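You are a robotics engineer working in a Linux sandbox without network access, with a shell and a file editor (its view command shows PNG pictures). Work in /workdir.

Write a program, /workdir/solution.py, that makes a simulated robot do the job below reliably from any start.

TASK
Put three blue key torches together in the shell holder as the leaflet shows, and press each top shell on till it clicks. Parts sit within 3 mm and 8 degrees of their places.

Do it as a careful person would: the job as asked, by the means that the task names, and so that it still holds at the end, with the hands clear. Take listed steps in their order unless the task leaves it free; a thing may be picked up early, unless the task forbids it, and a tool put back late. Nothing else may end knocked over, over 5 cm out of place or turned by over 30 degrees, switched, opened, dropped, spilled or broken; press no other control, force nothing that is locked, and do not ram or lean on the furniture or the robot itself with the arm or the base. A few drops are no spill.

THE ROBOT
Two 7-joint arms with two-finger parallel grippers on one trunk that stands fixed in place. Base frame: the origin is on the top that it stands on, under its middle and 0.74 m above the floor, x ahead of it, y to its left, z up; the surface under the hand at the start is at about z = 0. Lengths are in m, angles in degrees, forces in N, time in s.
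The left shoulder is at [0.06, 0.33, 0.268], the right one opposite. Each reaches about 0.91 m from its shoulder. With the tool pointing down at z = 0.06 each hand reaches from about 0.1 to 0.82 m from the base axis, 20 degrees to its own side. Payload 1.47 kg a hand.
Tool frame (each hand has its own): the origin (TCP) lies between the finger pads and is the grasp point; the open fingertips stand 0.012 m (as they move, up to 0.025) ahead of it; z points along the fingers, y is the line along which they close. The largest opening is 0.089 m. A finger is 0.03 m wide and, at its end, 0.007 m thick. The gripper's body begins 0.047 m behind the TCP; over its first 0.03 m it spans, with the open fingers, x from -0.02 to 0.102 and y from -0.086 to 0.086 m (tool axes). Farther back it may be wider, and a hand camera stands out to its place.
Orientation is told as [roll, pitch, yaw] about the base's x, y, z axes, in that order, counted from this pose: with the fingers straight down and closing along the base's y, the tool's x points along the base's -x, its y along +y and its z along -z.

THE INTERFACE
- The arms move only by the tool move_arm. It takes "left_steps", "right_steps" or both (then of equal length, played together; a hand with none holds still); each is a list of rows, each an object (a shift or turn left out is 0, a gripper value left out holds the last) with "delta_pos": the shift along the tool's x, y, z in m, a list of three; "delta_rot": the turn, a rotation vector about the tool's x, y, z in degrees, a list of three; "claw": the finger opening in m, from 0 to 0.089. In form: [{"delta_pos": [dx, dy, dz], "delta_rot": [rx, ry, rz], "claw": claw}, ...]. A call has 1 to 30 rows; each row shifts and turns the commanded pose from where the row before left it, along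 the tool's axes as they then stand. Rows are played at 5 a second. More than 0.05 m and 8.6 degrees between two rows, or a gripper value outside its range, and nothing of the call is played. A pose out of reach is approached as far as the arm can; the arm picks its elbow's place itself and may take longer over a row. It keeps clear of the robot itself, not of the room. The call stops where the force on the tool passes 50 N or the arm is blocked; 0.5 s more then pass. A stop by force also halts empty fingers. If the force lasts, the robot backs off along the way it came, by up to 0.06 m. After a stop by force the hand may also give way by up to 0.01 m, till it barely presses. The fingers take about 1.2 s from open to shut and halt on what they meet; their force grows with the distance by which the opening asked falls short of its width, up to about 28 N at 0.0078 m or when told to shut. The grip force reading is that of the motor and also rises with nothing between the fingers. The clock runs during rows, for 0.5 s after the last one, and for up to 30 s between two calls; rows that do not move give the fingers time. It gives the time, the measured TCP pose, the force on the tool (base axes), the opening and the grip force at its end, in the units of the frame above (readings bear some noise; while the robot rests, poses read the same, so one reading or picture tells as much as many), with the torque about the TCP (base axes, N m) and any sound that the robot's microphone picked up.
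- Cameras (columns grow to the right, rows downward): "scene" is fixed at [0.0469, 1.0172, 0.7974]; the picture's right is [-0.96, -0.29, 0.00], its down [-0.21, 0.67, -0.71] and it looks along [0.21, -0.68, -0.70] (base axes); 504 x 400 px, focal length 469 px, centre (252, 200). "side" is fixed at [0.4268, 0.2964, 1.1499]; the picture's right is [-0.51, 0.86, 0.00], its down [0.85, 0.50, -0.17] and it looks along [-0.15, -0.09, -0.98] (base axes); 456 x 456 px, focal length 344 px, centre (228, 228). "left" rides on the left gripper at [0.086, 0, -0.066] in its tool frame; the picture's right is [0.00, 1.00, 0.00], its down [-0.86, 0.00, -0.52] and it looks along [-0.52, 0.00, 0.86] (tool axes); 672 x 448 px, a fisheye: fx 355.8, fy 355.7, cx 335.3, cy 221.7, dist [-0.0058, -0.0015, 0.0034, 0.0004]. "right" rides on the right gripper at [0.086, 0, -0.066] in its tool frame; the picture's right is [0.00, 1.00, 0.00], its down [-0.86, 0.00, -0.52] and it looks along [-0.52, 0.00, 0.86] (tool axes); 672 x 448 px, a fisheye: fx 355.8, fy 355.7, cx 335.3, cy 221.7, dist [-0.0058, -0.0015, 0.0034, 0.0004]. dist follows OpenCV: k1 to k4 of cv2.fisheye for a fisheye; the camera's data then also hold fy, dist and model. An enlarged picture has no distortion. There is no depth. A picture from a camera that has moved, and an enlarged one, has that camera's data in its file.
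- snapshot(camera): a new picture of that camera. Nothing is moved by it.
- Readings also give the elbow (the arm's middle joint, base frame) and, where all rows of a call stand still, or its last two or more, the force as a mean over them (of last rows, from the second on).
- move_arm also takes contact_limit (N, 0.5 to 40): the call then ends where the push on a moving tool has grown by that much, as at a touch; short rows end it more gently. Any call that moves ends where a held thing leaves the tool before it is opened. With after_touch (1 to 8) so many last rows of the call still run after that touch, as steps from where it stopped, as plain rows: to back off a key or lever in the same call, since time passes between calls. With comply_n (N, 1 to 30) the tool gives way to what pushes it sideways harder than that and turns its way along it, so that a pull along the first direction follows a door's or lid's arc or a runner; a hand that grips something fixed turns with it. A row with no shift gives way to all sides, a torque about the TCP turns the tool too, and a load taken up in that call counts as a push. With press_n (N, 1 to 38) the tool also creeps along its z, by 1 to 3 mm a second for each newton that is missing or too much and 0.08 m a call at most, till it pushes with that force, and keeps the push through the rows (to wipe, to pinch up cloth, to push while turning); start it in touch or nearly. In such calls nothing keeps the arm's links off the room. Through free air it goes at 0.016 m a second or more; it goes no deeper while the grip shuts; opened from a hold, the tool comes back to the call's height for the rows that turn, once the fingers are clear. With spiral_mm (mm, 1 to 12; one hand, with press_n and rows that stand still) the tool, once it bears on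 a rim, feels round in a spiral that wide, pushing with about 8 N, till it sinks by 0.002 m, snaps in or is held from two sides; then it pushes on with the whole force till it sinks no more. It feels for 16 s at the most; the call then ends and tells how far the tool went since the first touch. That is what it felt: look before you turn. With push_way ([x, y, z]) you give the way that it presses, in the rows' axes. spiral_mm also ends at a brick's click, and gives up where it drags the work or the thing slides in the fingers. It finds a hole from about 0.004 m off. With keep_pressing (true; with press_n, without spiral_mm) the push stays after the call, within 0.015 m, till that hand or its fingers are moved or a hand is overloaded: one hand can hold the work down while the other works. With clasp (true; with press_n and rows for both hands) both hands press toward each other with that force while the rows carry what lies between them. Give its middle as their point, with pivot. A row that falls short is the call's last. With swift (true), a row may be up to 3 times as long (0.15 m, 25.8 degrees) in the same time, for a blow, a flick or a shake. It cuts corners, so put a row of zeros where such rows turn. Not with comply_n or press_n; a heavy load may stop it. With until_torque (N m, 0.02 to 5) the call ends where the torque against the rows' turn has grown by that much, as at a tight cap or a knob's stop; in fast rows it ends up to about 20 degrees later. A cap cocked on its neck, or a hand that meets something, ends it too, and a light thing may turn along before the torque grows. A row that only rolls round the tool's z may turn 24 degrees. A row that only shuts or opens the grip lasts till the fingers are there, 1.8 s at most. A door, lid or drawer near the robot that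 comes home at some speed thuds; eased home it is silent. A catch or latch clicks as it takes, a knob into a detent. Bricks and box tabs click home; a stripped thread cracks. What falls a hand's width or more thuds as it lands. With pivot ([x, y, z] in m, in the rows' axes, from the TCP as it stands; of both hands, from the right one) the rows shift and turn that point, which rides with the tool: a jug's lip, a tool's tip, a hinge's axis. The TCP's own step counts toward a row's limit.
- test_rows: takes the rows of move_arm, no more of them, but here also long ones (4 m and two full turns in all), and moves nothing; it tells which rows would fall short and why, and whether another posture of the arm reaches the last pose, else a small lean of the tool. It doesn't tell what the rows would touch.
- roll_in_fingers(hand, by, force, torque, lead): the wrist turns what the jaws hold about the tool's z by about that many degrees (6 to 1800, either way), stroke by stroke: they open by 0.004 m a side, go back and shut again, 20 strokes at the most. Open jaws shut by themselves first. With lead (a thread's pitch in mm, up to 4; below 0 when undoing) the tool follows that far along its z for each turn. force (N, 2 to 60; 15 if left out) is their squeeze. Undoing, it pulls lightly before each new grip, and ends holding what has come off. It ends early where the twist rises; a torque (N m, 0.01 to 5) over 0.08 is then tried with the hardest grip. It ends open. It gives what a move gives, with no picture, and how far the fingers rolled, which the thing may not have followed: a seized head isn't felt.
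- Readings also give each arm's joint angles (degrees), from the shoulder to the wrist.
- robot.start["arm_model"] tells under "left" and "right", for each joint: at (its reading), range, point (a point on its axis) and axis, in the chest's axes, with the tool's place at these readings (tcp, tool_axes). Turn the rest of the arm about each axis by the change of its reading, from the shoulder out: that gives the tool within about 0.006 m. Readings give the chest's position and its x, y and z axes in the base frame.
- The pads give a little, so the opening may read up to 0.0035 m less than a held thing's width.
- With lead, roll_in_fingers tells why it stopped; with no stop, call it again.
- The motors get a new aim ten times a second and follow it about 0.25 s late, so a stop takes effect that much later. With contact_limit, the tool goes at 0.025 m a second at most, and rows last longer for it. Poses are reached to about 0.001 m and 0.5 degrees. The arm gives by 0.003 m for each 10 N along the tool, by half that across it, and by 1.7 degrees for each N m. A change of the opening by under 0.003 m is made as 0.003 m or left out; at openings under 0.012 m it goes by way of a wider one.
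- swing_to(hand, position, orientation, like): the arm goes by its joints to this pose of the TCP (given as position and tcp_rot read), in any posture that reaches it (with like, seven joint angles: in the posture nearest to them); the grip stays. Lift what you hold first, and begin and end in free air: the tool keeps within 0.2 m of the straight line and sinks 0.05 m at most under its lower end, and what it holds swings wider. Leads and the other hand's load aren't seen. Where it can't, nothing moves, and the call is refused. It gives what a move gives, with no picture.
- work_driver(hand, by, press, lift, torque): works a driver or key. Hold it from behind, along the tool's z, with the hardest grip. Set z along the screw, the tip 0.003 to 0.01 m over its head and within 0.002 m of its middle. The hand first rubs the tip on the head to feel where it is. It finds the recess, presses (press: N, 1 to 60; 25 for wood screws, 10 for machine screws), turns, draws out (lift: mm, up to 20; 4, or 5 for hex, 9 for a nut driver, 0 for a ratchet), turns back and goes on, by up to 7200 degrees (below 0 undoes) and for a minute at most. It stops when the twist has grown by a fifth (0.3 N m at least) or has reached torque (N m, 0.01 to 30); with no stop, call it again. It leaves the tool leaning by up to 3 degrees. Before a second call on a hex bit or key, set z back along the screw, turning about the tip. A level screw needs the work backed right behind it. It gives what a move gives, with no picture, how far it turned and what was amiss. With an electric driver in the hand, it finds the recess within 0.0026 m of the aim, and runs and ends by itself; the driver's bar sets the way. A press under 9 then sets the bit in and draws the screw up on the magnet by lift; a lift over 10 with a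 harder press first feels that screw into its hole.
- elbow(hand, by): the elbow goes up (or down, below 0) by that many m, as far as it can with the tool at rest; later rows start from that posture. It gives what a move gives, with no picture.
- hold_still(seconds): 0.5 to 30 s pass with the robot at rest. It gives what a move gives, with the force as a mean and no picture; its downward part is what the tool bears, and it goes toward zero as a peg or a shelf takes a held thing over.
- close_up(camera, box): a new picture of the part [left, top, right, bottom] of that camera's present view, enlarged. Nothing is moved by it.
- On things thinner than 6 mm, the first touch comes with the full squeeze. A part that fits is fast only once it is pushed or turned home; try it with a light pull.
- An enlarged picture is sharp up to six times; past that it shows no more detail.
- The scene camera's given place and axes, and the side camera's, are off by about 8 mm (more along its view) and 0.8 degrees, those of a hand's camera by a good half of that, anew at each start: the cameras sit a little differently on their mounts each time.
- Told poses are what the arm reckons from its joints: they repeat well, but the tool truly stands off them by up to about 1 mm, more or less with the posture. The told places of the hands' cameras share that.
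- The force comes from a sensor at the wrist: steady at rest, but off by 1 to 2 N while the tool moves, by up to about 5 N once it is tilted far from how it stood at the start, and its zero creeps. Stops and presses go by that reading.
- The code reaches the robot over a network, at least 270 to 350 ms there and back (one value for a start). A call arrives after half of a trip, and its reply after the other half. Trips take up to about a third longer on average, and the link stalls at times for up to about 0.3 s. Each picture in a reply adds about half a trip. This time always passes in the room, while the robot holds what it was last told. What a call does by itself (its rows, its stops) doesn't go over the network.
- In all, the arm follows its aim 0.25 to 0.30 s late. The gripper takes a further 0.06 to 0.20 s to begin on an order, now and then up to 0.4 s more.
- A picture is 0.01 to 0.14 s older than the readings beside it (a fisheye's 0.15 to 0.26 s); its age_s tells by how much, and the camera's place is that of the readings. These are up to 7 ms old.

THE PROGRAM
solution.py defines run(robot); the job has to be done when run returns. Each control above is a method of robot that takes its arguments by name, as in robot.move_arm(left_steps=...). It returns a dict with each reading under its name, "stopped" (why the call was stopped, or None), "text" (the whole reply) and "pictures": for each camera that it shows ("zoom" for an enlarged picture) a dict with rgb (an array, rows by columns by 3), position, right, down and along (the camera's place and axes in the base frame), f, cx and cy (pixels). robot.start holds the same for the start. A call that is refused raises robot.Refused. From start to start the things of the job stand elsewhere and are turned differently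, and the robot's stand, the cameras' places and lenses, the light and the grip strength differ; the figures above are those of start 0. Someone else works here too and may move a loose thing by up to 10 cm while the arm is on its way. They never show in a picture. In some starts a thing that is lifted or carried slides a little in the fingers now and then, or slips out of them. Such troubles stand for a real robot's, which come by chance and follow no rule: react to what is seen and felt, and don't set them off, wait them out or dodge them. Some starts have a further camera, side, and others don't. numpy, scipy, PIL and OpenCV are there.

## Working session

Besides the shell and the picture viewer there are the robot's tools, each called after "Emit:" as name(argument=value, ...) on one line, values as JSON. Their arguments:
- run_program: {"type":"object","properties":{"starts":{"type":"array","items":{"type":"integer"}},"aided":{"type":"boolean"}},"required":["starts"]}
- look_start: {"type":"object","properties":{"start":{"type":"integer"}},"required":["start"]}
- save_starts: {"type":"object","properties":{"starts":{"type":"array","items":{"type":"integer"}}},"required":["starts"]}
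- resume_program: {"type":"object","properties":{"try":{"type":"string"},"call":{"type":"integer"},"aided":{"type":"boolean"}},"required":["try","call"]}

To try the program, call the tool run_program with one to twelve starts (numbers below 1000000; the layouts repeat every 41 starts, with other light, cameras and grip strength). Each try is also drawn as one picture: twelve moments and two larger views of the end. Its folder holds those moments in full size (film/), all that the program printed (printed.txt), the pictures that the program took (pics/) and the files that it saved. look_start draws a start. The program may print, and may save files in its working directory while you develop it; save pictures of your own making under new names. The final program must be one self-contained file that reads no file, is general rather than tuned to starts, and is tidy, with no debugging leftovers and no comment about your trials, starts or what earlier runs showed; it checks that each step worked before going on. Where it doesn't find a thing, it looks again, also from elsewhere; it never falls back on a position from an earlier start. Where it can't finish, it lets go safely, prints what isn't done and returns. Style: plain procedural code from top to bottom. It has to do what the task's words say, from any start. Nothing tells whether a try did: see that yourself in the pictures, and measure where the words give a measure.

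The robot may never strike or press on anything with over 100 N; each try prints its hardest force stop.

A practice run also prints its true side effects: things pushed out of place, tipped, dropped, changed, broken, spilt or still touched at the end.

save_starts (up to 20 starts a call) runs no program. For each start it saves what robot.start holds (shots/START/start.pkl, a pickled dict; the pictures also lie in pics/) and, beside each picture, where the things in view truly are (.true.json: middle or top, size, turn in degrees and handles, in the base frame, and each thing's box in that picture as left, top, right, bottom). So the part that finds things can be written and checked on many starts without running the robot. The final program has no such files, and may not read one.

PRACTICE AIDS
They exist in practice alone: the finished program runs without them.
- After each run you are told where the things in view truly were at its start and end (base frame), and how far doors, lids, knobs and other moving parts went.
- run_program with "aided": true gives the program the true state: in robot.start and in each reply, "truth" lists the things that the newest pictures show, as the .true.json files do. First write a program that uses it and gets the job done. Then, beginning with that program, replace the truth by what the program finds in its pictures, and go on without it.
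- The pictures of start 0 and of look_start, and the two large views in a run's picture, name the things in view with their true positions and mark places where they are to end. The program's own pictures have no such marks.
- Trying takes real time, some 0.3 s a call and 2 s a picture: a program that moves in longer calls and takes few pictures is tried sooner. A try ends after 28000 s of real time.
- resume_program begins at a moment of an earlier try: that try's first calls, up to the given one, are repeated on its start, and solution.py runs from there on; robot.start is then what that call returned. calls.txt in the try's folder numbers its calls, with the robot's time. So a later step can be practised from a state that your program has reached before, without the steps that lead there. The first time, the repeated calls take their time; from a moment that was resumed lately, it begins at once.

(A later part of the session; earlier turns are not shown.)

```bash
cd /workdir; cat src/45_room.py src/60_grip.py
```

```text
# ------------------------------------------------------------------ where a hand can go

HIGH = 330.0
CARRY = 48.0
# How far the table is free to either side of the holder; other work is stored beyond.
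WORK_AREA = 590.0
# The places of the arms' feet and of the camera's post, and their radii at some heights.
POSTS = [((60, 330), (15, 45, 330, 400), (58, 69, 71, 0)), ((60, -330), (15, 45, 330, 400), (58, 69, 71, 0)),
         ((0, 0), (25, 35, 105, 115), (48, 30, 30, 10))]
# The least and the greatest radius of the wrist, and the least height, on one way round after another.
DETOURS = [(250, 400, 0), (250, 330, 0), (250, 260, 0), (340, 340, 0), (250, 330, 200), (340, 340, 200),
           (250, 330, HIGH), (400, 400, HIGH)]


@lru_cache
def hand_points(gap):
    """Points that outline the fingers, the gripper's body and the camera, in the tool's frame."""
    tip, half, knuckle = tip_ahead(gap), gap / 2, 53 + 0.4 * gap
    finger = np.vstack([grid((-15.5, 15.5), (half, half + 7), (tip - 38, tip)),
                        grid((-9, 9), (half + 14, half + 14), (tip - 38, tip - 9)),
                        grid((-18, 18), (half + 28, half + 28), (tip - 42, tip - 42)),
                        grid((-18, 18), (knuckle, knuckle), (tip - 85, tip - 55))])
    wrist = [wire(circle(48, 12), z)[0] for z in (-80, -150, -220, -290)]
    return np.vstack([finger, finger * [1, -1, 1], grid((75, 110), (-22, 22), (-58, -58)),
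                      grid((112, 112), (-22, 22), (-100, -100)), grid((-56, -56), (-20, 20), (-78, -78))] + wrist)


def room_left(world, points):
    """How far these points keep from the robot's feet, post and bracket, the wall, the leaflet and the stores at the side."""
    x, y, z = np.moveaxis(points, -1, 0)
    gaps = [norm(points[..., :2] - place) - np.interp(z, heights, radii) for place, heights, radii in POSTS]
    gaps.append(np.max([np.abs(x) - 73, np.abs(y) - 26, np.abs(z - 99) - 8], 0))
    if world['leaflet'] is not None:
        gaps += [world['wall'] - x, np.maximum(WORK_AREA + 30 - np.abs(y - world['holder'][1, 3]), z - 170)]
        x, y, z = np.moveaxis(apply(inverse(world['leaflet']), points), -1, 0)
        gaps.append(np.max([0.5 * z - 0.866 * x, np.abs(y) - 212, z - 265, x - 190], 0))
    return np.min(gaps, 0).min(-1)


def from_post(pose):
    """The level step to this pose from the nearest foot or post."""
    return min((pose[:2, 3] - place for place, _, _ in POSTS), key=norm)


def in_reach(arm, pose, margin=0.0):
    """Whether the arm's links and its last joint allow this pose."""
    wrist = apply(pose, WRIST) - arm['shoulder']
    along = wrist @ pose[:3, 2]
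    across = norm(wrist - along * pose[:3, 2])
    radius, bearing, _, twist, *_ = polar(arm, pose)
    aside = np.degrees(np.arcsin(abs(cross2(wrist, pose[:3, 2])) / radius))
    return (135 + margin < np.hypot(along, across - 76) < 634 - margin
            and radius > (184 + margin if wrist[2] < 130 else 120)
            and norm(wrist[:2] + 2 * arm['shoulder'][:2] * [0, 1]) > 200 + margin
            and abs(twist - 180) < 170 - margin - max(aside - 10, 0)
            and norm(wrist[:2] + arm['shoulder'][:2]) > 70
            and (-92 if radius > 280 else -125) < bearing * arm['side'] < 135)


def side_limited(arm, bearing, inward, outward):
    return arm['side'] * np.clip(arm['side'] * bearing, inward, outward)


def route(world, arm, goal, height, gap):
    """Poses by which the hand gets to the goal, all of it above this height, round the leaflet or over it."""
    points = np.vstack([hand_points(gap), arm['load']])
    height += max(pose[2, 3] - apply(pose, points)[:, 2].min() for pose in (arm['pose'], goal))
    ends = [at_height(pose, max(pose[2, 3], height)) for pose in (arm['pose'], goal)]
    a, b = (polar(arm, pose) for pose in ends)
    least = min(8, *(room_left(world, apply(pose, points)) - 2 for pose in ends))
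    ways = [[]]
    for near, far, level in DETOURS:
        ways.append([unpolar(arm, np.clip(p[0], near, far), side_limited(arm, p[1], -75, 135), max(p[2], level), *p[3:])
                     for p in (a, b)])
    ways.append([at_height(pose, HIGH) for pose in ends])
    for way in ways:
        goals = [ends[0]] + way + [ends[1]]
        if all(room_left(world, apply(pose, points)) > least for pose in path(arm, goals[1:], 20, ends[0])):
            break
    return [pose for pose, last in zip(goals + [goal], [arm['pose']] + goals) if sum(gap_between(pose, last)) > 0.01]


def withdraw(world, arm):
    """Draw the hand in, and then bring it upright, high over the table. Returns whether it is up there."""
    away = from_post(arm['pose'])
    if norm(away) < 135:
        move(arm, [shift(*25 * away / norm(away), 2) @ arm['pose']], 10)
    for _ in range(3):
        radius, bearing, height, twist, *lean = polar(arm, arm['pose'])
        for goal in (unpolar(arm, min(radius, 420), bearing, height, twist, *lean),
                     unpolar(arm, 330, side_limited(arm, bearing, -55, 110), HIGH, twist)):
            move(arm, route(world, arm, goal, CARRY, arm['gap']))
        if arm['pose'][2, 3] > HIGH - 30:
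            return True
        # A wrist at the end of its range is freed by rolling back.
        roll = float(np.copysign(8, arm['side'] * arm['joints'][6]))
        trace('  ROLL BACK', arm['joints'], polar(arm, arm['pose']))
        room = room_left(world, apply(arm['pose'] @ turn(z=4 * roll), hand_points(arm['gap'])))
        if abs(arm['joints'][6]) > 165 and room > 3:
            play(arm, [{'delta_rot': [0, 0, roll]}] * 4)
            arm['aim'] = arm['pose']
    return False


def unwind(world, arm, goal):
    """The elbow drifts aside as the arm moves. Bring it upright, with the hand high and turned as for the goal."""
    _, bearing, _, wanted, *_ = polar(arm, goal)
    side, bearing = arm['side'], side_limited(arm, bearing, -55, 110)
    for twist in (wanted, 180, 60, 300) * withdraw(world, arm):
        pose = unpolar(arm, 330, bearing, HIGH, twist)
        try:
            note(arm, arm['robot'].swing_to(hand=arm['hand'], position=(pose[:3, 3] / 1000).tolist(),
                                            orientation=[0.0, 0.0, float(yaw_of(pose @ DOWN))],
                                            like=np.r_[-side * bearing, -29, 0, 127, 0, 82, side * (twist - 180)].tolist()))
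        except arm['robot'].Refused as refusal:
            trace('  SWING REFUSED', refusal)
            continue
        arm['aim'] = arm['pose']
        return


def make_way(world, arm):
    for other in world['arms']:
        if other is not arm and not other['parked']:
            park(world, other)


def travel(world, arm, goal, claw=None, step=40.0):
    """Take the hand to the goal, after the other one has made way. Returns whether it got there."""
    make_way(world, arm)
    arm['parked'] = False
    gap = max(arm['gap'], claw or 0)
    if (abs(arm['joints'][2]) > 75 or abs(arm['joints'][4]) > 100) and not len(arm['load']):
        trace('  unwind first', arm['hand'], arm['joints'], polar(arm, arm['pose']))
        unwind(world, arm, goal)
    stopped = move(arm, route(world, arm, goal, CARRY, gap) or [goal], step, claw)
    aside = abs(arm['joints'][2]) > (55 if in_reach(arm, at_height(goal, goal[2, 3] - 50), 15) else 25)
    if stopped == FELL_SHORT or (aside and not len(arm['load'])):
        trace('  unwind', arm['hand'], stopped, arm['joints'], polar(arm, goal))
        unwind(world, arm, goal)
        stopped = move(arm, route(world, arm, goal, CARRY, gap) or [goal], step, claw)
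    if stopped:
        trace('  FELL SHORT', arm['hand'], polar(arm, goal), arm['joints'], gap_between(arm['pose'], goal), stopped)
    return not stopped


def park(world, arm):
    """Take the hand out of the other one's way."""
    goal = unpolar(arm, 330, 80 * arm['side'], HIGH, 180)
    withdraw(world, arm)
    if move(arm, route(world, arm, goal, CARRY, arm['gap'])):
        trace('  PARK FELL SHORT', arm['joints'])
        unwind(world, arm, goal)
        move(arm, route(world, arm, goal, CARRY, arm['gap']))
    arm['parked'] = True


def drawn_back(pose, height):
    """A tool pose this much higher. A tool that leans far rises a little and then goes back along its fingers.

    Beside a foot, whose margin bulges upward, it backs away at once, and more flatly.
    """
    if height < 0 or pose[2, 2] < -0.93:
        return raised(pose, height)
    back = height + min(height, 9) if norm(from_post(pose)) < 135 else max(height - 5, 0)
    return at_height(pose @ shift(z=back / min(pose[2, 2], -0.5)), pose[2, 3] + height)


def clear_above(arm, pose, gap):
    """This pose, drawn back till the hand and its load are over all that lies on the table."""
    return drawn_back(pose, CARRY + 1 - apply(pose, np.vstack([hand_points(gap), arm['load']]))[:, 2].min())


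def aimed(arm, target, distance, yaw, pitch):
    """The tool's pose from which the camera looks straight at the target."""
    pose = hand_pose(0, 0, 0, yaw, pitch)
    return shift(*target - apply(pose @ arm['eye'], [0, 0, distance])) @ pose


def lookout(world, arm, target, distance, twist, pitch):
    """A pose, as near to this one as the arm and the room allow, from which the camera sees the target."""
    bearing = polar(arm, shift(*target) @ DOWN)[1]
    for pull in (0, 40, -40, 80, -80, 120, -120, 160, -160, 200, -200, 240, 280, 320, 360):
        for farther in (0, 60, 120):
            aim = target - apply(turn(z=bearing), [pull, 0, 0])
            pose = aimed(arm, aim, distance + farther + 0.6 * abs(pull), bearing + twist, pitch)
            points = apply(pose, hand_points(WIDEST))
            if in_reach(arm, pose, 10) and room_left(world, points) > 15 and points[:, 2].min() > CARRY:
                return pose
    return arm['pose']


def clearance(points, tool, width, gap):
    """How far the points keep from a hand that comes in along its fingers and shuts them from the gap to the width."""
    x, y, z = apply(inverse(tool), points).T
    y, back = np.abs(y), tip_ahead(width) - z
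    blocks = [(np.abs(x) - 15.5, y - gap / 2 - 7, width / 2 - y, -back),
              (np.abs(x) - 9, y - gap / 2 - 14, width / 2 - y, 9 - back),
              (np.abs(x) - 18, y - gap / 2 - 28, 42 - back), (np.abs(x) - 18, y - 0.4 * gap - 53, 55 - back),
              (np.abs(x - 28) - 84, y - 22, z + 58)]
    return min(np.max(sides, 0).min(initial=np.inf) for sides in blocks)


# ------------------------------------------------------------------ choosing a grip

# Where the fingertips' middle is on a part, the tool's yaws, and the part's width there. With these
# grips the fingers keep clear of the torch as the part is put in; the first yaw gives the better view.
SEAT_GRIPS = {
    'bottom shell': (-13, 3.3, 7, (0, 180), 44.4),
    'cell module': (-6, -1.85, 10.5, (0, 180), 13.9),
    'reflector': (9, 0, -1.3, (0, 180), 27.8),
    'button': (-14, 0.05, 2.0, (180, 0), 11.9),
    'swivel ring': (-8.2, 0, -4, (0, 180), 29.8),
    'top shell': (-13, 3.3, RIM + 0.3, (0, 180), 44.4),
}
# Grips that only serve to lay a part down anew: a point between the pads, the part's axis along which
# they close, its width there and a price.
OTHER_GRIPS = {
    'bottom shell': [((-13, 3.3, 11), 1, 44.4, 0), ((33, 0, 11), 1, 32.7, 3)],
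    'cell module': [((-4, -1.85, 9), 1, 13.9, 0), ((-2, 2, 9), 0, 32, 0.5), ((-4, -1, 8.9), 2, 17.85, 0)],
    'reflector': [((9, 0, 0), 1, 27.8, 0), ((0, 0, 0), 0, 21.7, 1)],
    'button': [((0, 0.05, 3.8), 1, 11.9, 0), ((0, -1.1, 3.8), 0, 13.1, 1), ((0, 0, 3.8), 2, 7.55, 0)],
    'swivel ring': [((-8.2, 0, 0), 1, 29.8, 0), ((15, 0, 0), 1, 8.5, 1), ((0, 0, 0), 0, 46.1, 7)],
    'top shell': [((-13, 3.3, 21), 1, 44.4, 0), ((33, 0, 21), 1, 32.7, 3)],
}
# A grip that begins askew turns the part as the fingers close. So many degrees of that add 1 to the price:
# the reflector's thin rim tends to turn the wrong way, and the ring's loop is round.
SKEW_BORNE = {('reflector', 27.8): 3, ('swivel ring', 29.8): 25}
# Upright with the middle of the pads or an end of them, or leaning with their lower corner: lean, offset, price.
STANCES = [(0, 0, 0), (0, 10, 0.7), (0, -10, 0.7)] + [(lean * sign, -11 * sign, lean / 20)
                                                      for lean in (12, 18, 24, 30, 36, 42, 48, 58) for sign in (1, -1)]


def seat_grips(kind):
    """The ring lies aslant on the table, so it has a grip that leans as much."""
    x, y, z, yaws, width = SEAT_GRIPS[kind]
    return [dict(pose=shift(x, y, z) @ turn(y=lean) @ hand_pose(0, 0, tip_ahead(width), yaw), width=width, span=width,
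                 play=2.2, price=0.8 * (kind == 'button' and yaw != yaws[0]) + lean / 20)
            for yaw in yaws for lean in (0, 6)[:1 + (kind == 'swivel ring')]]


def quarter_turns(kind, pose):
    """How far a part at this pose is tipped from its usual way of lying."""
    usual = KINDS[kind]['downs'][0]
    return np.degrees(np.arccos(np.clip(-pose[2, :3] @ usual / norm(usual), -1, 1))) / 90


def lowest(tool, gap):
    """The height of the fingertips, or that of the hand's body less a margin."""
    points = hand_points(gap)
    return (apply(tool, points)[:, 2] - 6 * (points[:, 2] < -20)).min()


def bed_of(kind, pose):
    """How low the fingers may go beside a part: as low as the part, or as the plate if the part lies on a torch."""
    return min(apply(pose, KINDS[kind]['model']['points'])[:, 2].min(), PLATE + 2)


def release_for(kind, grip, width):
    """The tool's pose that puts down a part in this grip as low and as near to its usual lie as can be, and its lie.

    A shell can be stood on one end, to topple the right way. With the tool nearly level, the wrist would meet the table.
    """
    options = []
    for down in KINDS[kind]['downs']:
        rest = lying(kind, down)
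        for tilt in (0, 10, -10, 20, -20) + (40, -40, 60, -60, 70, -70) * kind.endswith('shell'):
            tool = grounded(kind, turn(*tilt * (rest @ grip)[:3, 1]) @ rest) @ grip
            drop, level = max(0.3 - lowest(tool, width), 0), max(tool[2, 2] + 0.45, 0)
            options.append(dict(release=raised(tool, drop), rest=rest,
                                price=8 * quarter_turns(kind, rest) + abs(tilt) / 15 + drop / 3 + 40 * level))
    return min(options, key=lambda option: option['price'])


def span_of(kind, pose, tool, width):
    """How wide the fingers must be to come down on both sides of a part at this pose."""
    part, fingers = apply(pose, KINDS[kind]['model']['cloud']), apply(tool, hand_points(width))
    along = np.cross(tool[:3, 1], [0, 0, 1])
    reach = fingers[fingers[:, 2] < max(part[:, 2].max(), fingers[:, 2].min()) + 3] @ along
    between = part[(part @ along > reach.min() - 2) & (part @ along < reach.max() + 2)]
    return np.max(2 * np.abs((between - tool[:3, 3]) @ tool[:3, 1]), initial=width)


def other_grips(kind, pose, askew=False):
    """Grips for a part that lies at this pose, each with the way to put it down again."""
    grips, floor = [], bed_of(kind, pose)
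    skews = range(-60, 61, 10) if askew else [0]
    downs = [(pose @ twin)[:3, :3] @ down / norm(down) for twin in KINDS[kind]['twins'] for down in KINDS[kind]['downs']]
    down = min(downs, key=lambda direction: direction[2])
    for twin in KINDS[kind]['twins'][:1 if quarter_turns(kind, pose) < 0.2 else None]:
        for point, axis, width, price in OTHER_GRIPS[kind]:
            across, middle = (pose @ twin)[:3, axis], apply(pose @ twin, point)
            frame = turn(z=np.degrees(np.arctan2(-across[0], across[1])))
            frame = shift(*middle) @ frame @ turn(x=np.degrees(np.arcsin(np.clip(across[2], -1, 1))))
            for half, (lean, offset, extra) in product((0, 180) * bool(abs(across[2]) < 0.72), STANCES):
                if kind == 'swivel ring' and lean and width > 10:
                    # Only the very corner of a leaning finger gets as low as the loop.
                    offset, extra = 1.3 * offset, 1.5 * extra
                depth = 2 + 4 * np.cos(np.radians(lean))
                tips = frame @ shift(z=-depth) @ turn(z=half) @ turn(y=lean) @ shift(offset)
                square = tips @ DOWN @ shift(z=-tip_ahead(width))
                sunk = max(floor + 0.3 - lowest(square, width), 0)
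                way = release_for(kind, inverse(pose @ twin) @ raised(square, sunk), width)
                least = span_of(kind, pose, raised(square, sunk), width) - 1.5
                for skew in skews if sunk < 7 else []:
                    tool = shift(*middle) @ turn(*skew * down) @ shift(*-middle) @ raised(square, sunk)
                    span = span_of(kind, pose, tool, width)
                    awry = abs(skew) / SKEW_BORNE.get((kind, width), 12) * (1 + abs(lean) / 30)
                    awry += 4 * abs(across[2]) + (span - width) / 8
                    # A part that is narrower askew would turn the wrong way.
                    if least < span < WIDEST - 12:
                        grips.append(dict(way, pose=inverse(pose) @ tool, width=width, span=span, play=depth - 1 - sunk,
                                          price=way['price'] + price + extra + awry))
    return sorted(grips, key=lambda grip: grip['price'])


def obstacles(world, but):
    """Points all over the holder, the tray and every part but this one."""
    clouds = [apply(thing['pose'], KINDS[thing['kind']]['model']['cloud']) for thing in world['things'] if thing is not but]
    return np.vstack(clouds + [apply(world['holder'], HOLDER_BODY)] + [apply(tray, TRAY) for tray in world['trays']])


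def around(points, place):
    """Those of the points that a hand at this place could meet."""
    return points[norm(points[:, :2] - place[:2]) < 150]


def posture_price(world, arm, tool, gap):
    """How awkward this pose of the tool is for the arm; infinite where it can't take it."""
    above = drawn_back(tool, 50)
    if not (in_reach(arm, tool, 3) and in_reach(arm, above, 3)):
        return np.inf
    sight = np.linspace((above @ arm['eye'])[:3, 3], tool[:3, 3], 12)
    room = room_left(world, np.vstack([sight] + [apply(drawn_back(tool, z), hand_points(gap)) for z in (0, 17, 34, 50)]))
    failures = sum(max(gap_between(at_height(pose, tool[2, 3]), tool)) < 10 for pose in arm['failed'])
    radius, bearing, *_ = polar(arm, tool)
    sideways = abs(apply(turn(z=-bearing), tool[:3, 2])[1])
    cramped = radius < 230 or not -80 < bearing * arm['side'] < 115 or sideways > 0.6 or not in_reach(arm, tool, 12)
    price = max(0, 20 - room) / 5 + 3 * (room < 4) + cramped + 0.5 * arm['parked'] + 4 * failures
    return np.inf if room < 1 or failures > 1 else price


def ways_to_take(world, thing, grips):
    """The arms, grips and openings with which the part can be taken as it lies, the cheapest first."""
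    near = around(obstacles(world, thing), thing['pose'][:3, 3])
    ways = []
    for grip in grips:
        if sum(way['price'] < grip['price'] for way in ways) >= 60:
            break
        tool = thing['pose'] @ grip['pose']
        sunk = max(bed_of(thing['kind'], thing['pose']) + 0.3 - lowest(tool, grip['width']), 0)
        arms = [arm for arm in world['arms'] if in_reach(arm, tool) and sunk <= max(grip['play'], 0.1)]
        options = [(np.inf, 0, 0)]
        for lift, slack in product((0, 2, 4), (12, 6, 3)):
            extra = lift + 12 / slack - 1
            if arms and lift <= max(grip['play'], 0) and extra < min(options)[0]:
                pose, gap = raised(tool, sunk + lift), grip['span'] + slack
                room = clearance(near, pose, grip['width'], gap)
                tight = max(4 - room, 0) / 2 + max(14 - room_left(world, apply(pose, hand_points(gap))), 0) * gap / 40
                options += [(extra + tight + 4 * (room < 1), lift, slack)] * bool(room > -1)
        price, lift, slack = min(options)
        pose, gap = raised(tool, sunk + lift), grip['span'] + slack
        ways += [dict(grip, arm=arm, gap=gap, pose=inverse(thing['pose']) @ pose,
                      price=grip['price'] + price + posture_price(world, arm, pose, gap)) for arm in arms if price < np.inf]
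    return sorted((way for way in ways if way['price'] < np.inf), key=lambda way: way['price'])


def allowed(world, thing, way):
    """Whether the arm can come in to this grip. Where that is in doubt, the robot is asked."""
    arm, tool = way['arm'], thing['pose'] @ way['pose']
    if posture_price(world, arm, tool, way['gap']) < 0.6:
        return True
    make_way(world, arm)
    above = clear_above(arm, tool, way['gap'])
    poses = path(arm, route(world, arm, above, CARRY, way['gap']) or [above])
    poses = poses[::-(len(poses) // 21 + 1)][::-1] + [drawn_back(tool, height) for height in (30, 24, 19, 14, 9, 5, 0)]
    rows = rows_through(arm['aim'], poses)
    rows[0]['claw'] = way['gap'] / 1000
    text = arm['robot'].test_rows(**{arm['hand'] + '_steps': rows})['text']
    trace('   asked', arm['hand'], polar(arm, tool), way['width'], way['gap'], way['price'], text[:160])
    return 'fall short' not in text or ('another posture' in text and 'body' not in text)


def direct_way(world, thing, seat):
    """The best way to take the part so that the same grip serves at its seat, or None.

    A top shell that lies on a torch has to go first, so that the torch can be looked into.
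    """
    kind = thing['kind']
    grips = [] if quarter_turns(kind, thing['pose']) > 0.2 or kind == 'top shell' and thing.get('perched') else seat_grips(kind)
    ways = [dict(way, price=way['price'] + posture_price(world, way['arm'], seat @ way['pose'], way['gap']))
            for way in ways_to_take(world, thing, grips)]
    return min((way for way in ways if way['price'] < 6), key=lambda way: way['price'], default=None)


def stop_for(world, thing, way, seats):
    """A free place to lay the part that is held in this way, from where it can go on towards the seats; or None."""
    kind, tipped = thing['kind'], quarter_turns(thing['kind'], way['rest'])
    xs, ys = np.arange(130, 500, 20.0), np.arange(-400, 400, 20.0) + world['holder'][1, 3]
    spots = np.stack(np.meshgrid(xs, ys, [0]), -1).reshape(-1, 1, 3)
    others = dict(world, things=[other for other in world['things'] if other is not thing])
    cloud = obstacles(world, thing)
    room = np.minimum(KDTree(cloud[:, :2]).query(spots[:, 0, :2])[0], room_left(world, spots) - 70)
    spots = spots[room > size_of(KINDS[kind]['model']) + 20, 0]
    spots = spots[np.argsort(sum(norm(spots - pose[:3, 3]) for pose in [thing['pose']] + seats))]
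    righting = [grip for grip in other_grips(kind, way['rest']) if quarter_turns(kind, grip['rest']) < tipped - 0.3
                ][:6] if tipped > 0.2 else []
    for spot, yaw in product(spots[::3], (0, 45, -45, 90, -90, 135, -135, 180)):
        place = shift(*spot) @ turn(z=yaw_of(world['holder']) + yaw)
        tool, laid = place @ way['release'], dict(kind=kind, pose=place @ way['rest'])
        if (posture_price(world, way['arm'], tool, way['gap']) < 1
                and clearance(around(cloud, spot), tool, way['width'], way['gap']) > 3):
            onward = [next(iter(ways_to_take(others, laid, righting)), None) if righting else direct_way(others, laid, seat)
                      for seat in seats]
            if all(step and step['price'] < (righting[0]['price'] if righting else 0) + 1.6 for step in onward):
                return place
    return None
```

```bash
cd /workdir; cat src/50_find.py
```

```text
# ------------------------------------------------------------------ finding things

TABLE_MIDDLE = np.array([340.0, 100.0, 6.0])
ON_MAT = (5, 5, 0.7, 1, 1, 10)
PERCHED = (5, 5, 2, 5, 5, 10)
FREE = (8, 8, 8, 2, 2, 3)
ANYHOW = (5, 5, 5, 15, 15, 15)
AREAS = {'blue': (900, 7000), 'pink': (25, 500), 'pale': (90, 2500), 'tray': (9000, 24000)}
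# Where the hand stands to look over the table: the wrist's radius, its bearing outward and the tool's pitch.
STATIONS = [(215, -10, 20), (235, 45, 15), (215, -55, 20), (340, 35, 35), (340, -40, 35), (240, 100, 12)]


def colours(top):
    """Masks of the mat, the holder's plate and the parts' colours, told by their tint against the mat's."""
    logs = np.log(top['image'] + 8)
    red, blue, light = logs[..., 0] - logs[..., 1], logs[..., 2] - logs[..., 1], logs[..., 1]
    green = top['shown'] & (red < -0.25) & (blue < 0.03)
    if green.any():
        red, blue, light = (values - np.median(values[green]) for values in (red, blue, light))
    lit = top['shown'] & (light > -0.75)
    masks = dict(mat=lit & (np.abs(red) < 0.17) & (np.abs(blue) < 0.06), pink=lit & (red > 0.4) & (blue > 0.12),
                 blue=lit & (blue - 0.25 * red > 0.05) & (red < 0.42), board=top['shown'] & (red < 0.24) & (blue < -0.04),
                 plate=(np.abs(red - 0.25) < 0.12) & (np.abs(blue - 0.13) < 0.045) & (light < 0.27))
    masks['pale'] = masks['tray'] = lit & (red > 0.24) & ~masks['blue'] & ~masks['pink']
    return masks


def stray_mask(top, colour):
    """Where this colour shows on the mat or on the holder."""
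    masks = colours(top)
    return (masks[colour] | masks['board'] & (colour == 'pale')) & ~masks['plate']


def tint(top, mask, kind, pose):
    """The share of a part at this pose that falls on the mask."""
    spots = pixels(top, apply(inverse(top['pose']) @ pose, KINDS[kind]['model']['cloud']))
    return lookup(ndimage.binary_dilation(mask, iterations=2).astype(np.float32), spots[None]).mean()


def cover(top, points, grow):
    """The mask of what these points enclose in the picture, grown by some pixels."""
    mask = np.zeros(top['shown'].shape, np.uint8)
    spots = np.rint(pixels(top, apply(inverse(top['pose']), points))).astype(np.int32)
    cv2.fillConvexPoly(mask, cv2.convexHull(spots), 1)
    return cv2.dilate(mask, np.ones((2 * grow + 1,) * 2, np.uint8)) > 0


def points_of(thing):
    return apply(thing['pose'], KINDS[thing['kind']]['model']['points'])


def parts_in(world, nest):
    return {thing['kind']: thing for thing in world['things'] if thing.get('nest') == nest}


def neighbours(world, thing):
    return [other for other in world['things'] if other is not thing and norm((other['pose'] - thing['pose'])[:3, 3]) < 70]


def nest_pose(world, nest):
    return world['holder'] @ shift(0, (nest - 1) * NEST_PITCH)


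def floor_under(world, point):
    """The height of the holder's plate, the tray's board or the mat, whichever lies under this point."""
    for pose, body, height in [(world['holder'], HOLDER_BODY, PLATE)] + [(tray, TRAY, BOARD) for tray in world['trays']]:
        place = apply(inverse(pose), point)[:2]
        if (body[:, :2].min(0) < place).all() and (place < body[:, :2].max(0)).all():
            return height
    return 0.0


def patches(top, mask, colour, least, most):
    """The patches of a mask whose areas lie between these bounds."""
    labels, _ = ndimage.label(ndimage.binary_closing(mask, iterations=2))
    found = [top['ground'][region][labels[region] == k + 1] for k, region in enumerate(ndimage.find_objects(labels))]
    return [dict(colour=colour, middle=patch.mean(0), points=patch, top=top) for patch in found
            if least < len(patch) * 1.25 ** 2 < most and np.ptp(patch, axis=0).max() < 2.2 * np.sqrt(most)]


def blobs(world, view, colour, strays):
    """Patches of a colour that nothing known accounts for. Strays are looked for on the holder and on other parts too."""
    top = overhead(view, np.r_[view['pose'][:2, 3], 8.0], 440, 1.25)
    things = [thing for thing in world['things'] if thing['kind'] != 'swivel ring' or world['trays']]
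    known = [apply(world['leaflet'], leaflet())]
    known += [wire(circle(radii[0] + 6.5) + place, np.tile([0, 200], 12))[0] for place, _, radii in POSTS]
    trays = [apply(tray, TRAY) for tray in world['trays']]
    everything = known + trays + [apply(world['holder'], HOLDER_BODY)] + [points_of(thing) for thing in things]
    free = ~np.any([cover(top, points, 3) for points in everything], 0)
    least, most = AREAS[colour]
    if not strays:
        return patches(top, colours(top)[colour] & free, colour, least, most)
    known += [points_of(thing) for thing in things if KINDS[thing['kind']]['colours'][-1] == colour
              or (colour == 'pale' and thing['kind'] == 'top shell')]
    if colour == 'pale':
        known += trays + [apply(nest_pose(world, nest), BLOCK) for nest in range(3)]
    mask = stray_mask(top, colour) & ~np.any([cover(top, points, 3) for points in known], 0)
    solid = ndimage.binary_opening(mask, iterations=1 if colour == 'pink' else 3)
    return patches(top, solid | mask & free, colour, 120 if colour == 'pale' else least / 2, most)


def grounded(kind, pose):
    """This pose of a part, shifted so that it touches the table with its middle over the origin."""
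    model = KINDS[kind]['model']
    return shift(*-apply(pose, middle_of(model))[:2], -apply(pose, model['points'])[:, 2].min()) @ pose


def lying(kind, down):
    """The pose of a part that lies at the origin with this direction of its own pointing down."""
    axis = np.cross(down, [0, 0, -1]) + [1e-9, 0, 0]
    return grounded(kind, turn(*axis / norm(axis) * np.degrees(np.arctan2(norm(axis), -down[2]))))


def overlap(a, b):
    """Whether two finds take up the same room."""
    hulls = [cv2.convexHull(points_of(thing)[:, :2].astype(np.float32)) for thing in (a, b)]
    share = cv2.intersectConvexConvex(*hulls)[0] / min(cv2.contourArea(hull) for hull in hulls)
    return share > (0.15 if a['kind'] == b['kind'] else 0.5)


def identify(world, arm, blob, strays):
    """Enlarge a patch and add the parts that it turns out to be. Strays are kinds that may lie on any side."""
    view = close_view(arm, np.vstack([blob['points'] - [0, 0, 8], blob['points'] + [0, 0, 12]]), 12)
    extent = norm(blob['points'] - blob['middle']).max()
    on_tray, floor, results = blob['colour'] == 'tray', floor_under(world, blob['middle']), []
    for kind, part in KINDS.items():
        if blob['colour'] == part['colours'][0] or (blob['colour'] in part['colours'] and kind in strays):
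            reach = 8 + abs(extent - size_of(part['model'])) * 0.8
            for down in part['downs'][:None if kind in strays else 1]:
                guess = shift(*blob['middle'][:2], floor) @ (shift(z=ON_TRAY) if on_tray else lying(kind, down))
                fits = locate(part['model'], view, guess, reach, 180, ON_MAT, 8 if on_tray else 3)
                results += [(found, kind, pose) for pose, found in fits]
    trace('identify', blob['colour'], blob['middle'][:2], [(k[:4], round(f, 2)) for f, k, p in results])
    for found, kind, pose in sorted(results, key=lambda result: (result[1] == 'top shell') - result[0]):
        thing = dict(kind=kind, pose=pose)
        if (found > (0.55 if strays else 0.42) and share_in_sight(view, points_of(thing)) > 0.85
                and not any(overlap(thing, other) for other in world['things'])
                and (not strays or tint(blob['top'], stray_mask(blob['top'], KINDS[kind]['colours'][-1]), kind, pose) > 0.7)):
            world['things'].append(thing)
            trace('  found', kind, six_of(pose), yaw_of(pose), round(found, 2))
            if on_tray and count_of(world, kind) == 3:
                world['trays'] = [ring['pose'] @ shift(z=-ON_TRAY) for ring in world['things'] if ring['kind'] == kind]
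            if not on_tray or world['trays']:
                return


def count_of(world, kind):
    return sum(thing['kind'] == kind for thing in world['things'])


def missing(world):
    return [kind for kind in KINDS if count_of(world, kind) < 3]


def study(world, arm, strays):
    """Find the parts under the hand's camera. Returns the patches of missing parts' colours that stay unexplained."""
    view = wide_view(arm)
    camera = view['pose'][:3, 3]
    tried = []
    while True:
        wanted = {KINDS[kind]['colours'][-1 if world['trays'] else 0] for kind in missing(world)}
        near = [blob for colour in sorted(wanted) for blob in blobs(world, view, colour, strays)
                if norm((blob['middle'] - camera)[:2]) < 0.8 * camera[2]
                and abs(blob['middle'][1] - world['holder'][1, 3]) < WORK_AREA]
        fresh = [blob for blob in near if all(norm(blob['middle'] - middle) > 6 for middle in tried)]
        if not fresh:
            return near
        blob = min(fresh, key=lambda b: norm(b['middle'] - camera))
        tried.append(blob['middle'])
        identify(world, arm, blob, missing(world) if strays else [])


def survey(world, strays):
    """Look over the table from one place after another, till all parts are known."""
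    for offset, arm, (radius, bearing, pitch) in product((0, 1), world['arms'], STATIONS):
        goal = unpolar(arm, radius + 60 * offset, (bearing + 20 * offset) * arm['side'], HIGH, 180 + 50 * offset, 0, pitch)
        if missing(world) and goal[1, 3] > -480:
            travel(world, arm, goal, WIDEST)
            study(world, arm, strays)


def slants(kind):
    """Directions all round a part, leaving out those that its shape makes alike."""
    k = np.arange(40) + 0.5
    up, angle = 1 - k / 20, 2.39996 * k
    around = np.c_[np.sqrt(1 - up ** 2) * np.cos(angle), np.sqrt(1 - up ** 2) * np.sin(angle), up]
    chosen = [np.divide(down, norm(down)) for down in KINDS[kind]['downs']]
    twins = np.array(KINDS[kind]['twins'])[:, :3, :3]
    for down in around[np.argsort(up)]:
        if (twins @ down @ np.transpose(chosen)).max() < np.cos(np.radians(20)):
            chosen.append(down)
    return chosen


def confirm(model, above, aside, pose):
    """Fit a part in the view from above and then in the one from aside, which tells its height."""
    pose, found = refine(model, [above], pose, ANYHOW)
    ray = apply(pose, middle_of(model)) - above['pose'][:3, 3]
    seen, found_too = best_fit(model, [aside], [shift(*ray * rise / ray[2]) @ pose for rise in (0, 4, -4, 8, -8)], PERCHED)
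    sight = apply(seen, middle_of(model)) - aside['pose'][:3, 3]
    share = np.linalg.lstsq(np.c_[ray, -sight], (aside['pose'] - above['pose'])[:3, 3], rcond=None)[0][0]
    trace('   confirm', six_of(pose), found, found_too, 'rise', ray[2] * (share - 1), 'turned', gap_between(pose, seen)[1])
    return shift(*ray * (share - 1)) @ pose, (found + found_too) / 2 - max(gap_between(pose, seen)[1] - 5, 0) / 50


def hunt(world, arm, kind, place, reach, twist):
    """Search by shape round this place for a part that may lie on anything, at any slant."""
    model, views = KINDS[kind]['model'], []
    middle, half = np.r_[place[:2], 18.0], reach + size_of(model)
    for pitch in (0, 31):
        travel(world, arm, lookout(world, arm, middle, 150 + half, twist, pitch), WIDEST)
        views.append(close_view(arm, wire(circle(half + 10), 0)[0] + middle))
    aside, above = views
    top = overhead(wide_view(arm), middle, 250, 1.25)
    mask = stray_mask(top, KINDS[kind]['colours'][-1])
    hub = OTHER_GRIPS[kind][0][0]
    known = [apply(thing['pose'], hub) for thing in world['things'] if thing['kind'] == kind]
    for downs in (KINDS[kind]['downs'], slants(kind)):
        rough = [refine(model, [above], pose, ANYHOW, (2, 1, 0.5, 0.3), None, 250) for down, height in product(downs, (4, 20))
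                 for pose in search(model, above, shift(*middle[:2], height) @ lying(kind, down), reach, 180, 2 + reach // 15)]
        poses = []
        for pose, _ in sorted(rough, key=lambda result: -result[1]):
            if (len(poses) < 5 and all(norm((other - apply(pose, hub))[:2]) > 6 for other in known)
                    and all(sum(gap_between(other, pose)) > 5 for other in poses) and tint(top, mask, kind, pose) > 0.6):
                poses.append(pose)
        fits = [confirm(model, above, aside, pose) for pose in poses]
        fits = [(pose, found) for pose, found in fits if -5 < apply(pose, model['points'])[:, 2].min() < 36]
        pose, found = max(fits, key=lambda result: result[1], default=(None, 0))
        trace('hunt', kind, middle, reach, [round(f, 2) for _, f in fits], pose is not None and six_of(pose))
        if found > (0.44 if kind == 'swivel ring' else 0.5):
            world['things'].append(dict(kind=kind, pose=pose, perched=True))
            return


def seek(world, arm, kind, place, radius):
    """Look for a missing part round this place from several sides, and then all over the table.

    On a torch or on the tray, its colour may not tell it.
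    """
    known = count_of(world, kind)
    hides = [nest_pose(world, nest) @ shift(-10) for nest in range(3) if parts_in(world, nest)]
    hides = [pose[:3, 3] for pose in hides + [tray @ shift(23) for tray in world['trays']]]
    hides = sorted((hide for hide in hides if norm(hide - place) < radius), key=lambda hide: norm(hide - place))
    for twist in (180, 100, 260):
        travel(world, arm, lookout(world, arm, place, 280, twist, 31), WIDEST)
        odd = [blob for blob in study(world, arm, True) if blob['colour'] == KINDS[kind]['colours'][-1]]
        odd = [(blob['middle'], 20) for blob in sorted(odd, key=lambda blob: -len(blob['points']))[:2]]
        for middle, reach in odd + [(hide, 45) for hide in hides] * (twist == 100):
            if count_of(world, kind) == known:
                hunt(world, arm, kind, middle, reach, twist)
        if count_of(world, kind) > known:
            return
    survey(world, True)


def find_again(world, arm, thing):
    world['things'] = [other for other in world['things'] if other is not thing]
    seek(world, arm, thing['kind'], thing['pose'][:3, 3] * [1, 1, 0], 160)


def find_holder(views):
    """The holder's pose and the share of its edges found, in the view that shows it best."""
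    results = [(None, 0.0)]
    for view in views:
        top = overhead(view, np.r_[view['pose'][:2, 3], PLATE], 440, 2.5)
        labels, _ = ndimage.label(ndimage.binary_fill_holes(colours(top)['blue']))
        for k in np.flatnonzero(np.bincount(labels.ravel())[1:] * 2.5 ** 2 > 14000):
            middle = top['ground'][labels == k + 1].mean(0)
            results += locate(HOLDER, view, shift(*middle), 70, 180, FREE, 2)
    return max(results, key=lambda result: result[1])


def find_backdrop(world, views):
    """The wall stands just behind the mat, and the leaflet where no view shows the mat, with mat before it and beside it."""
    tops = [overhead(view, TABLE_MIDDLE, 720, 3.0) for view in views]
    mat = np.any([colours(top)['mat'] for top in tops], 0)
    signs = np.where(mat, -1, np.any([top['shown'] for top in tops], 0)).astype(np.float32)
    offsets = np.stack(np.meshgrid(np.arange(-90, 91) * 3.0, np.arange(90, -91, -1) * 3.0, [0]), -1)[:, :, 0]
    results = []
    for yaw in np.arange(-24, 25, 1.5):
        x, y, _ = np.moveaxis(apply(turn(z=-yaw), offsets), -1, 0)
        inside = (x > 0) & (x < 60) & (np.abs(y) < 212)
        around = (x > -30) & (x < 60) & (np.abs(y) < 242) & ~inside
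        scores = cv2.filter2D(signs, -1, (inside / inside.sum() - around / around.sum()).astype(np.float32))
        x, y, _ = tops[0]['ground'].reshape(-1, 3)[scores.argmax()]
        results.append((scores.max(), shift(x, y) @ turn(z=yaw)))
    world['leaflet'] = max(results, key=lambda result: result[0])[1]
    world['wall'] = tops[0]['ground'][0, mat.sum(0) > 40, 0].max(initial=world['leaflet'][0, 3] + 180) + 18


def settle_camera(world, arm, sights):
    """Place the camera on the hand, and the holder on the table, so that they agree with all sights.

    A sight is the tool's pose (None for the pads), points of a model, and where the camera saw them.
    """
    def misses(values):
        eye, plate = arm['eye'] @ pose_from(values[:6]), world['holder'] @ pose_from(values[6:])
        errors = [values / [80, 80, 80, 10, 10, 10, 200, 200, 200, 5, 5, 50], [(plate[2, 3] - PLATE) / 3]]
        for tool, points, seen in sights:
            if tool is None:
                errors.append(3 * (apply(inverse(eye), points) - seen).mean(0))
            else:
                now = apply(inverse(tool @ eye) @ plate, points)
                errors.append((now / norm(now)[:, None] - seen / norm(seen)[:, None]).ravel() * 200 / len(seen) ** 0.5)
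        return np.concatenate(errors)

    result = least_squares(misses, np.zeros(12))
    trace('calibrated', arm['hand'], result.x, np.sqrt(2 * result.cost / max(len(sights), 1)))
    arm['eye'] = arm['eye'] @ pose_from(result.x[:6])
    world['holder'] = world['holder'] @ pose_from(result.x[6:])


def calibrate(world, arm):
    """Find how the camera truly sits on the hand, from views of the holder from several sides and of the pads."""
    sights, points = [], HOLDER['points'][::8]
    for twist, pitch, nest in ((180, 31, 0), (250, 0, 1), (290, 31, -1), (180, 0, -1), (110, 0, 1), (70, 31, 0)):
        target = apply(world['holder'], [0, nest * NEST_PITCH, 0])
        travel(world, arm, lookout(world, arm, target, 200, twist, pitch), WIDEST)
        view = close_view(arm, apply(world['holder'], HOLDER['points']), 15)
        pose, found = locate(HOLDER, view, world['holder'], 30, 4, FREE, 1)[0]
        trace('sight', arm['hand'], twist, six_of(pose), round(found, 2))
        if found > 0.5:
            sights.append((arm['pose'], points, apply(inverse(view['pose']) @ pose, points)))
    settle_camera(world, arm, sights)
    set_fingers(arm, 45)
    points = np.vstack([apply(finger_pose(arm['gap'], yaw), finger()['points']) for yaw in (0, 180)])
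    view = close_view(arm, apply(arm['pose'], points))
    views = [dict(view, screens=view['screens'][:0], yaw=yaw) for yaw in (0, 180)]
    values, found = fit(finger(), views, lambda v, one: inverse(arm['eye']) @ shift(*v[:3])
                        @ finger_pose(arm['gap'] + v[3], one['yaw']), np.zeros(4), [2, 2, 2, 0.5], (1, 0.5, 0.25, 0.15))
    trace('pads', values, found)
    if found > 0.35:
        sights.append((None, points, apply(inverse(arm['eye']), points + values[:3])))
        settle_camera(world, arm, sights)
    return len(sights) >= 5


def first_views(world):
    """Views over the table, as many as it takes to find the holder; none if it isn't found."""
    views = []
    for offset, arm in product((0, 1), world['arms']):
        for radius, bearing in ((205, -50), (205, -10), (255, 30)):
            travel(world, arm, unpolar(arm, radius + 60 * offset, (bearing + 20 * offset) * arm['side'], HIGH, 180, 0, 31))
            views.append(wide_view(arm))
        world['holder'], found = find_holder(views[-3:])
        trace('holder', found)
        if found > 0.45:
            return views
    return []


def take_stock(world):
    """Find the holder, the leaflet and the parts. Returns whether the work can begin."""
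    for arm in world['arms']:
        move(arm, [at_height(arm['pose'], HIGH + 10)], claw=WIDEST)
    views = first_views(world)
    if not views:
        return False
    find_backdrop(world, views)
    for arm in world['arms'][::-1]:
        if not calibrate(world, arm):
            calibrate(world, arm)
    for view in views:
        view['pose'] = view['tool'] @ view['arm']['eye']
    find_backdrop(world, views)
    trace('holder', six_of(world['holder']), 'leaflet', six_of(world['leaflet']), 'wall', world['wall'])
    survey(world, False)
    save_world(world)
    return True
```

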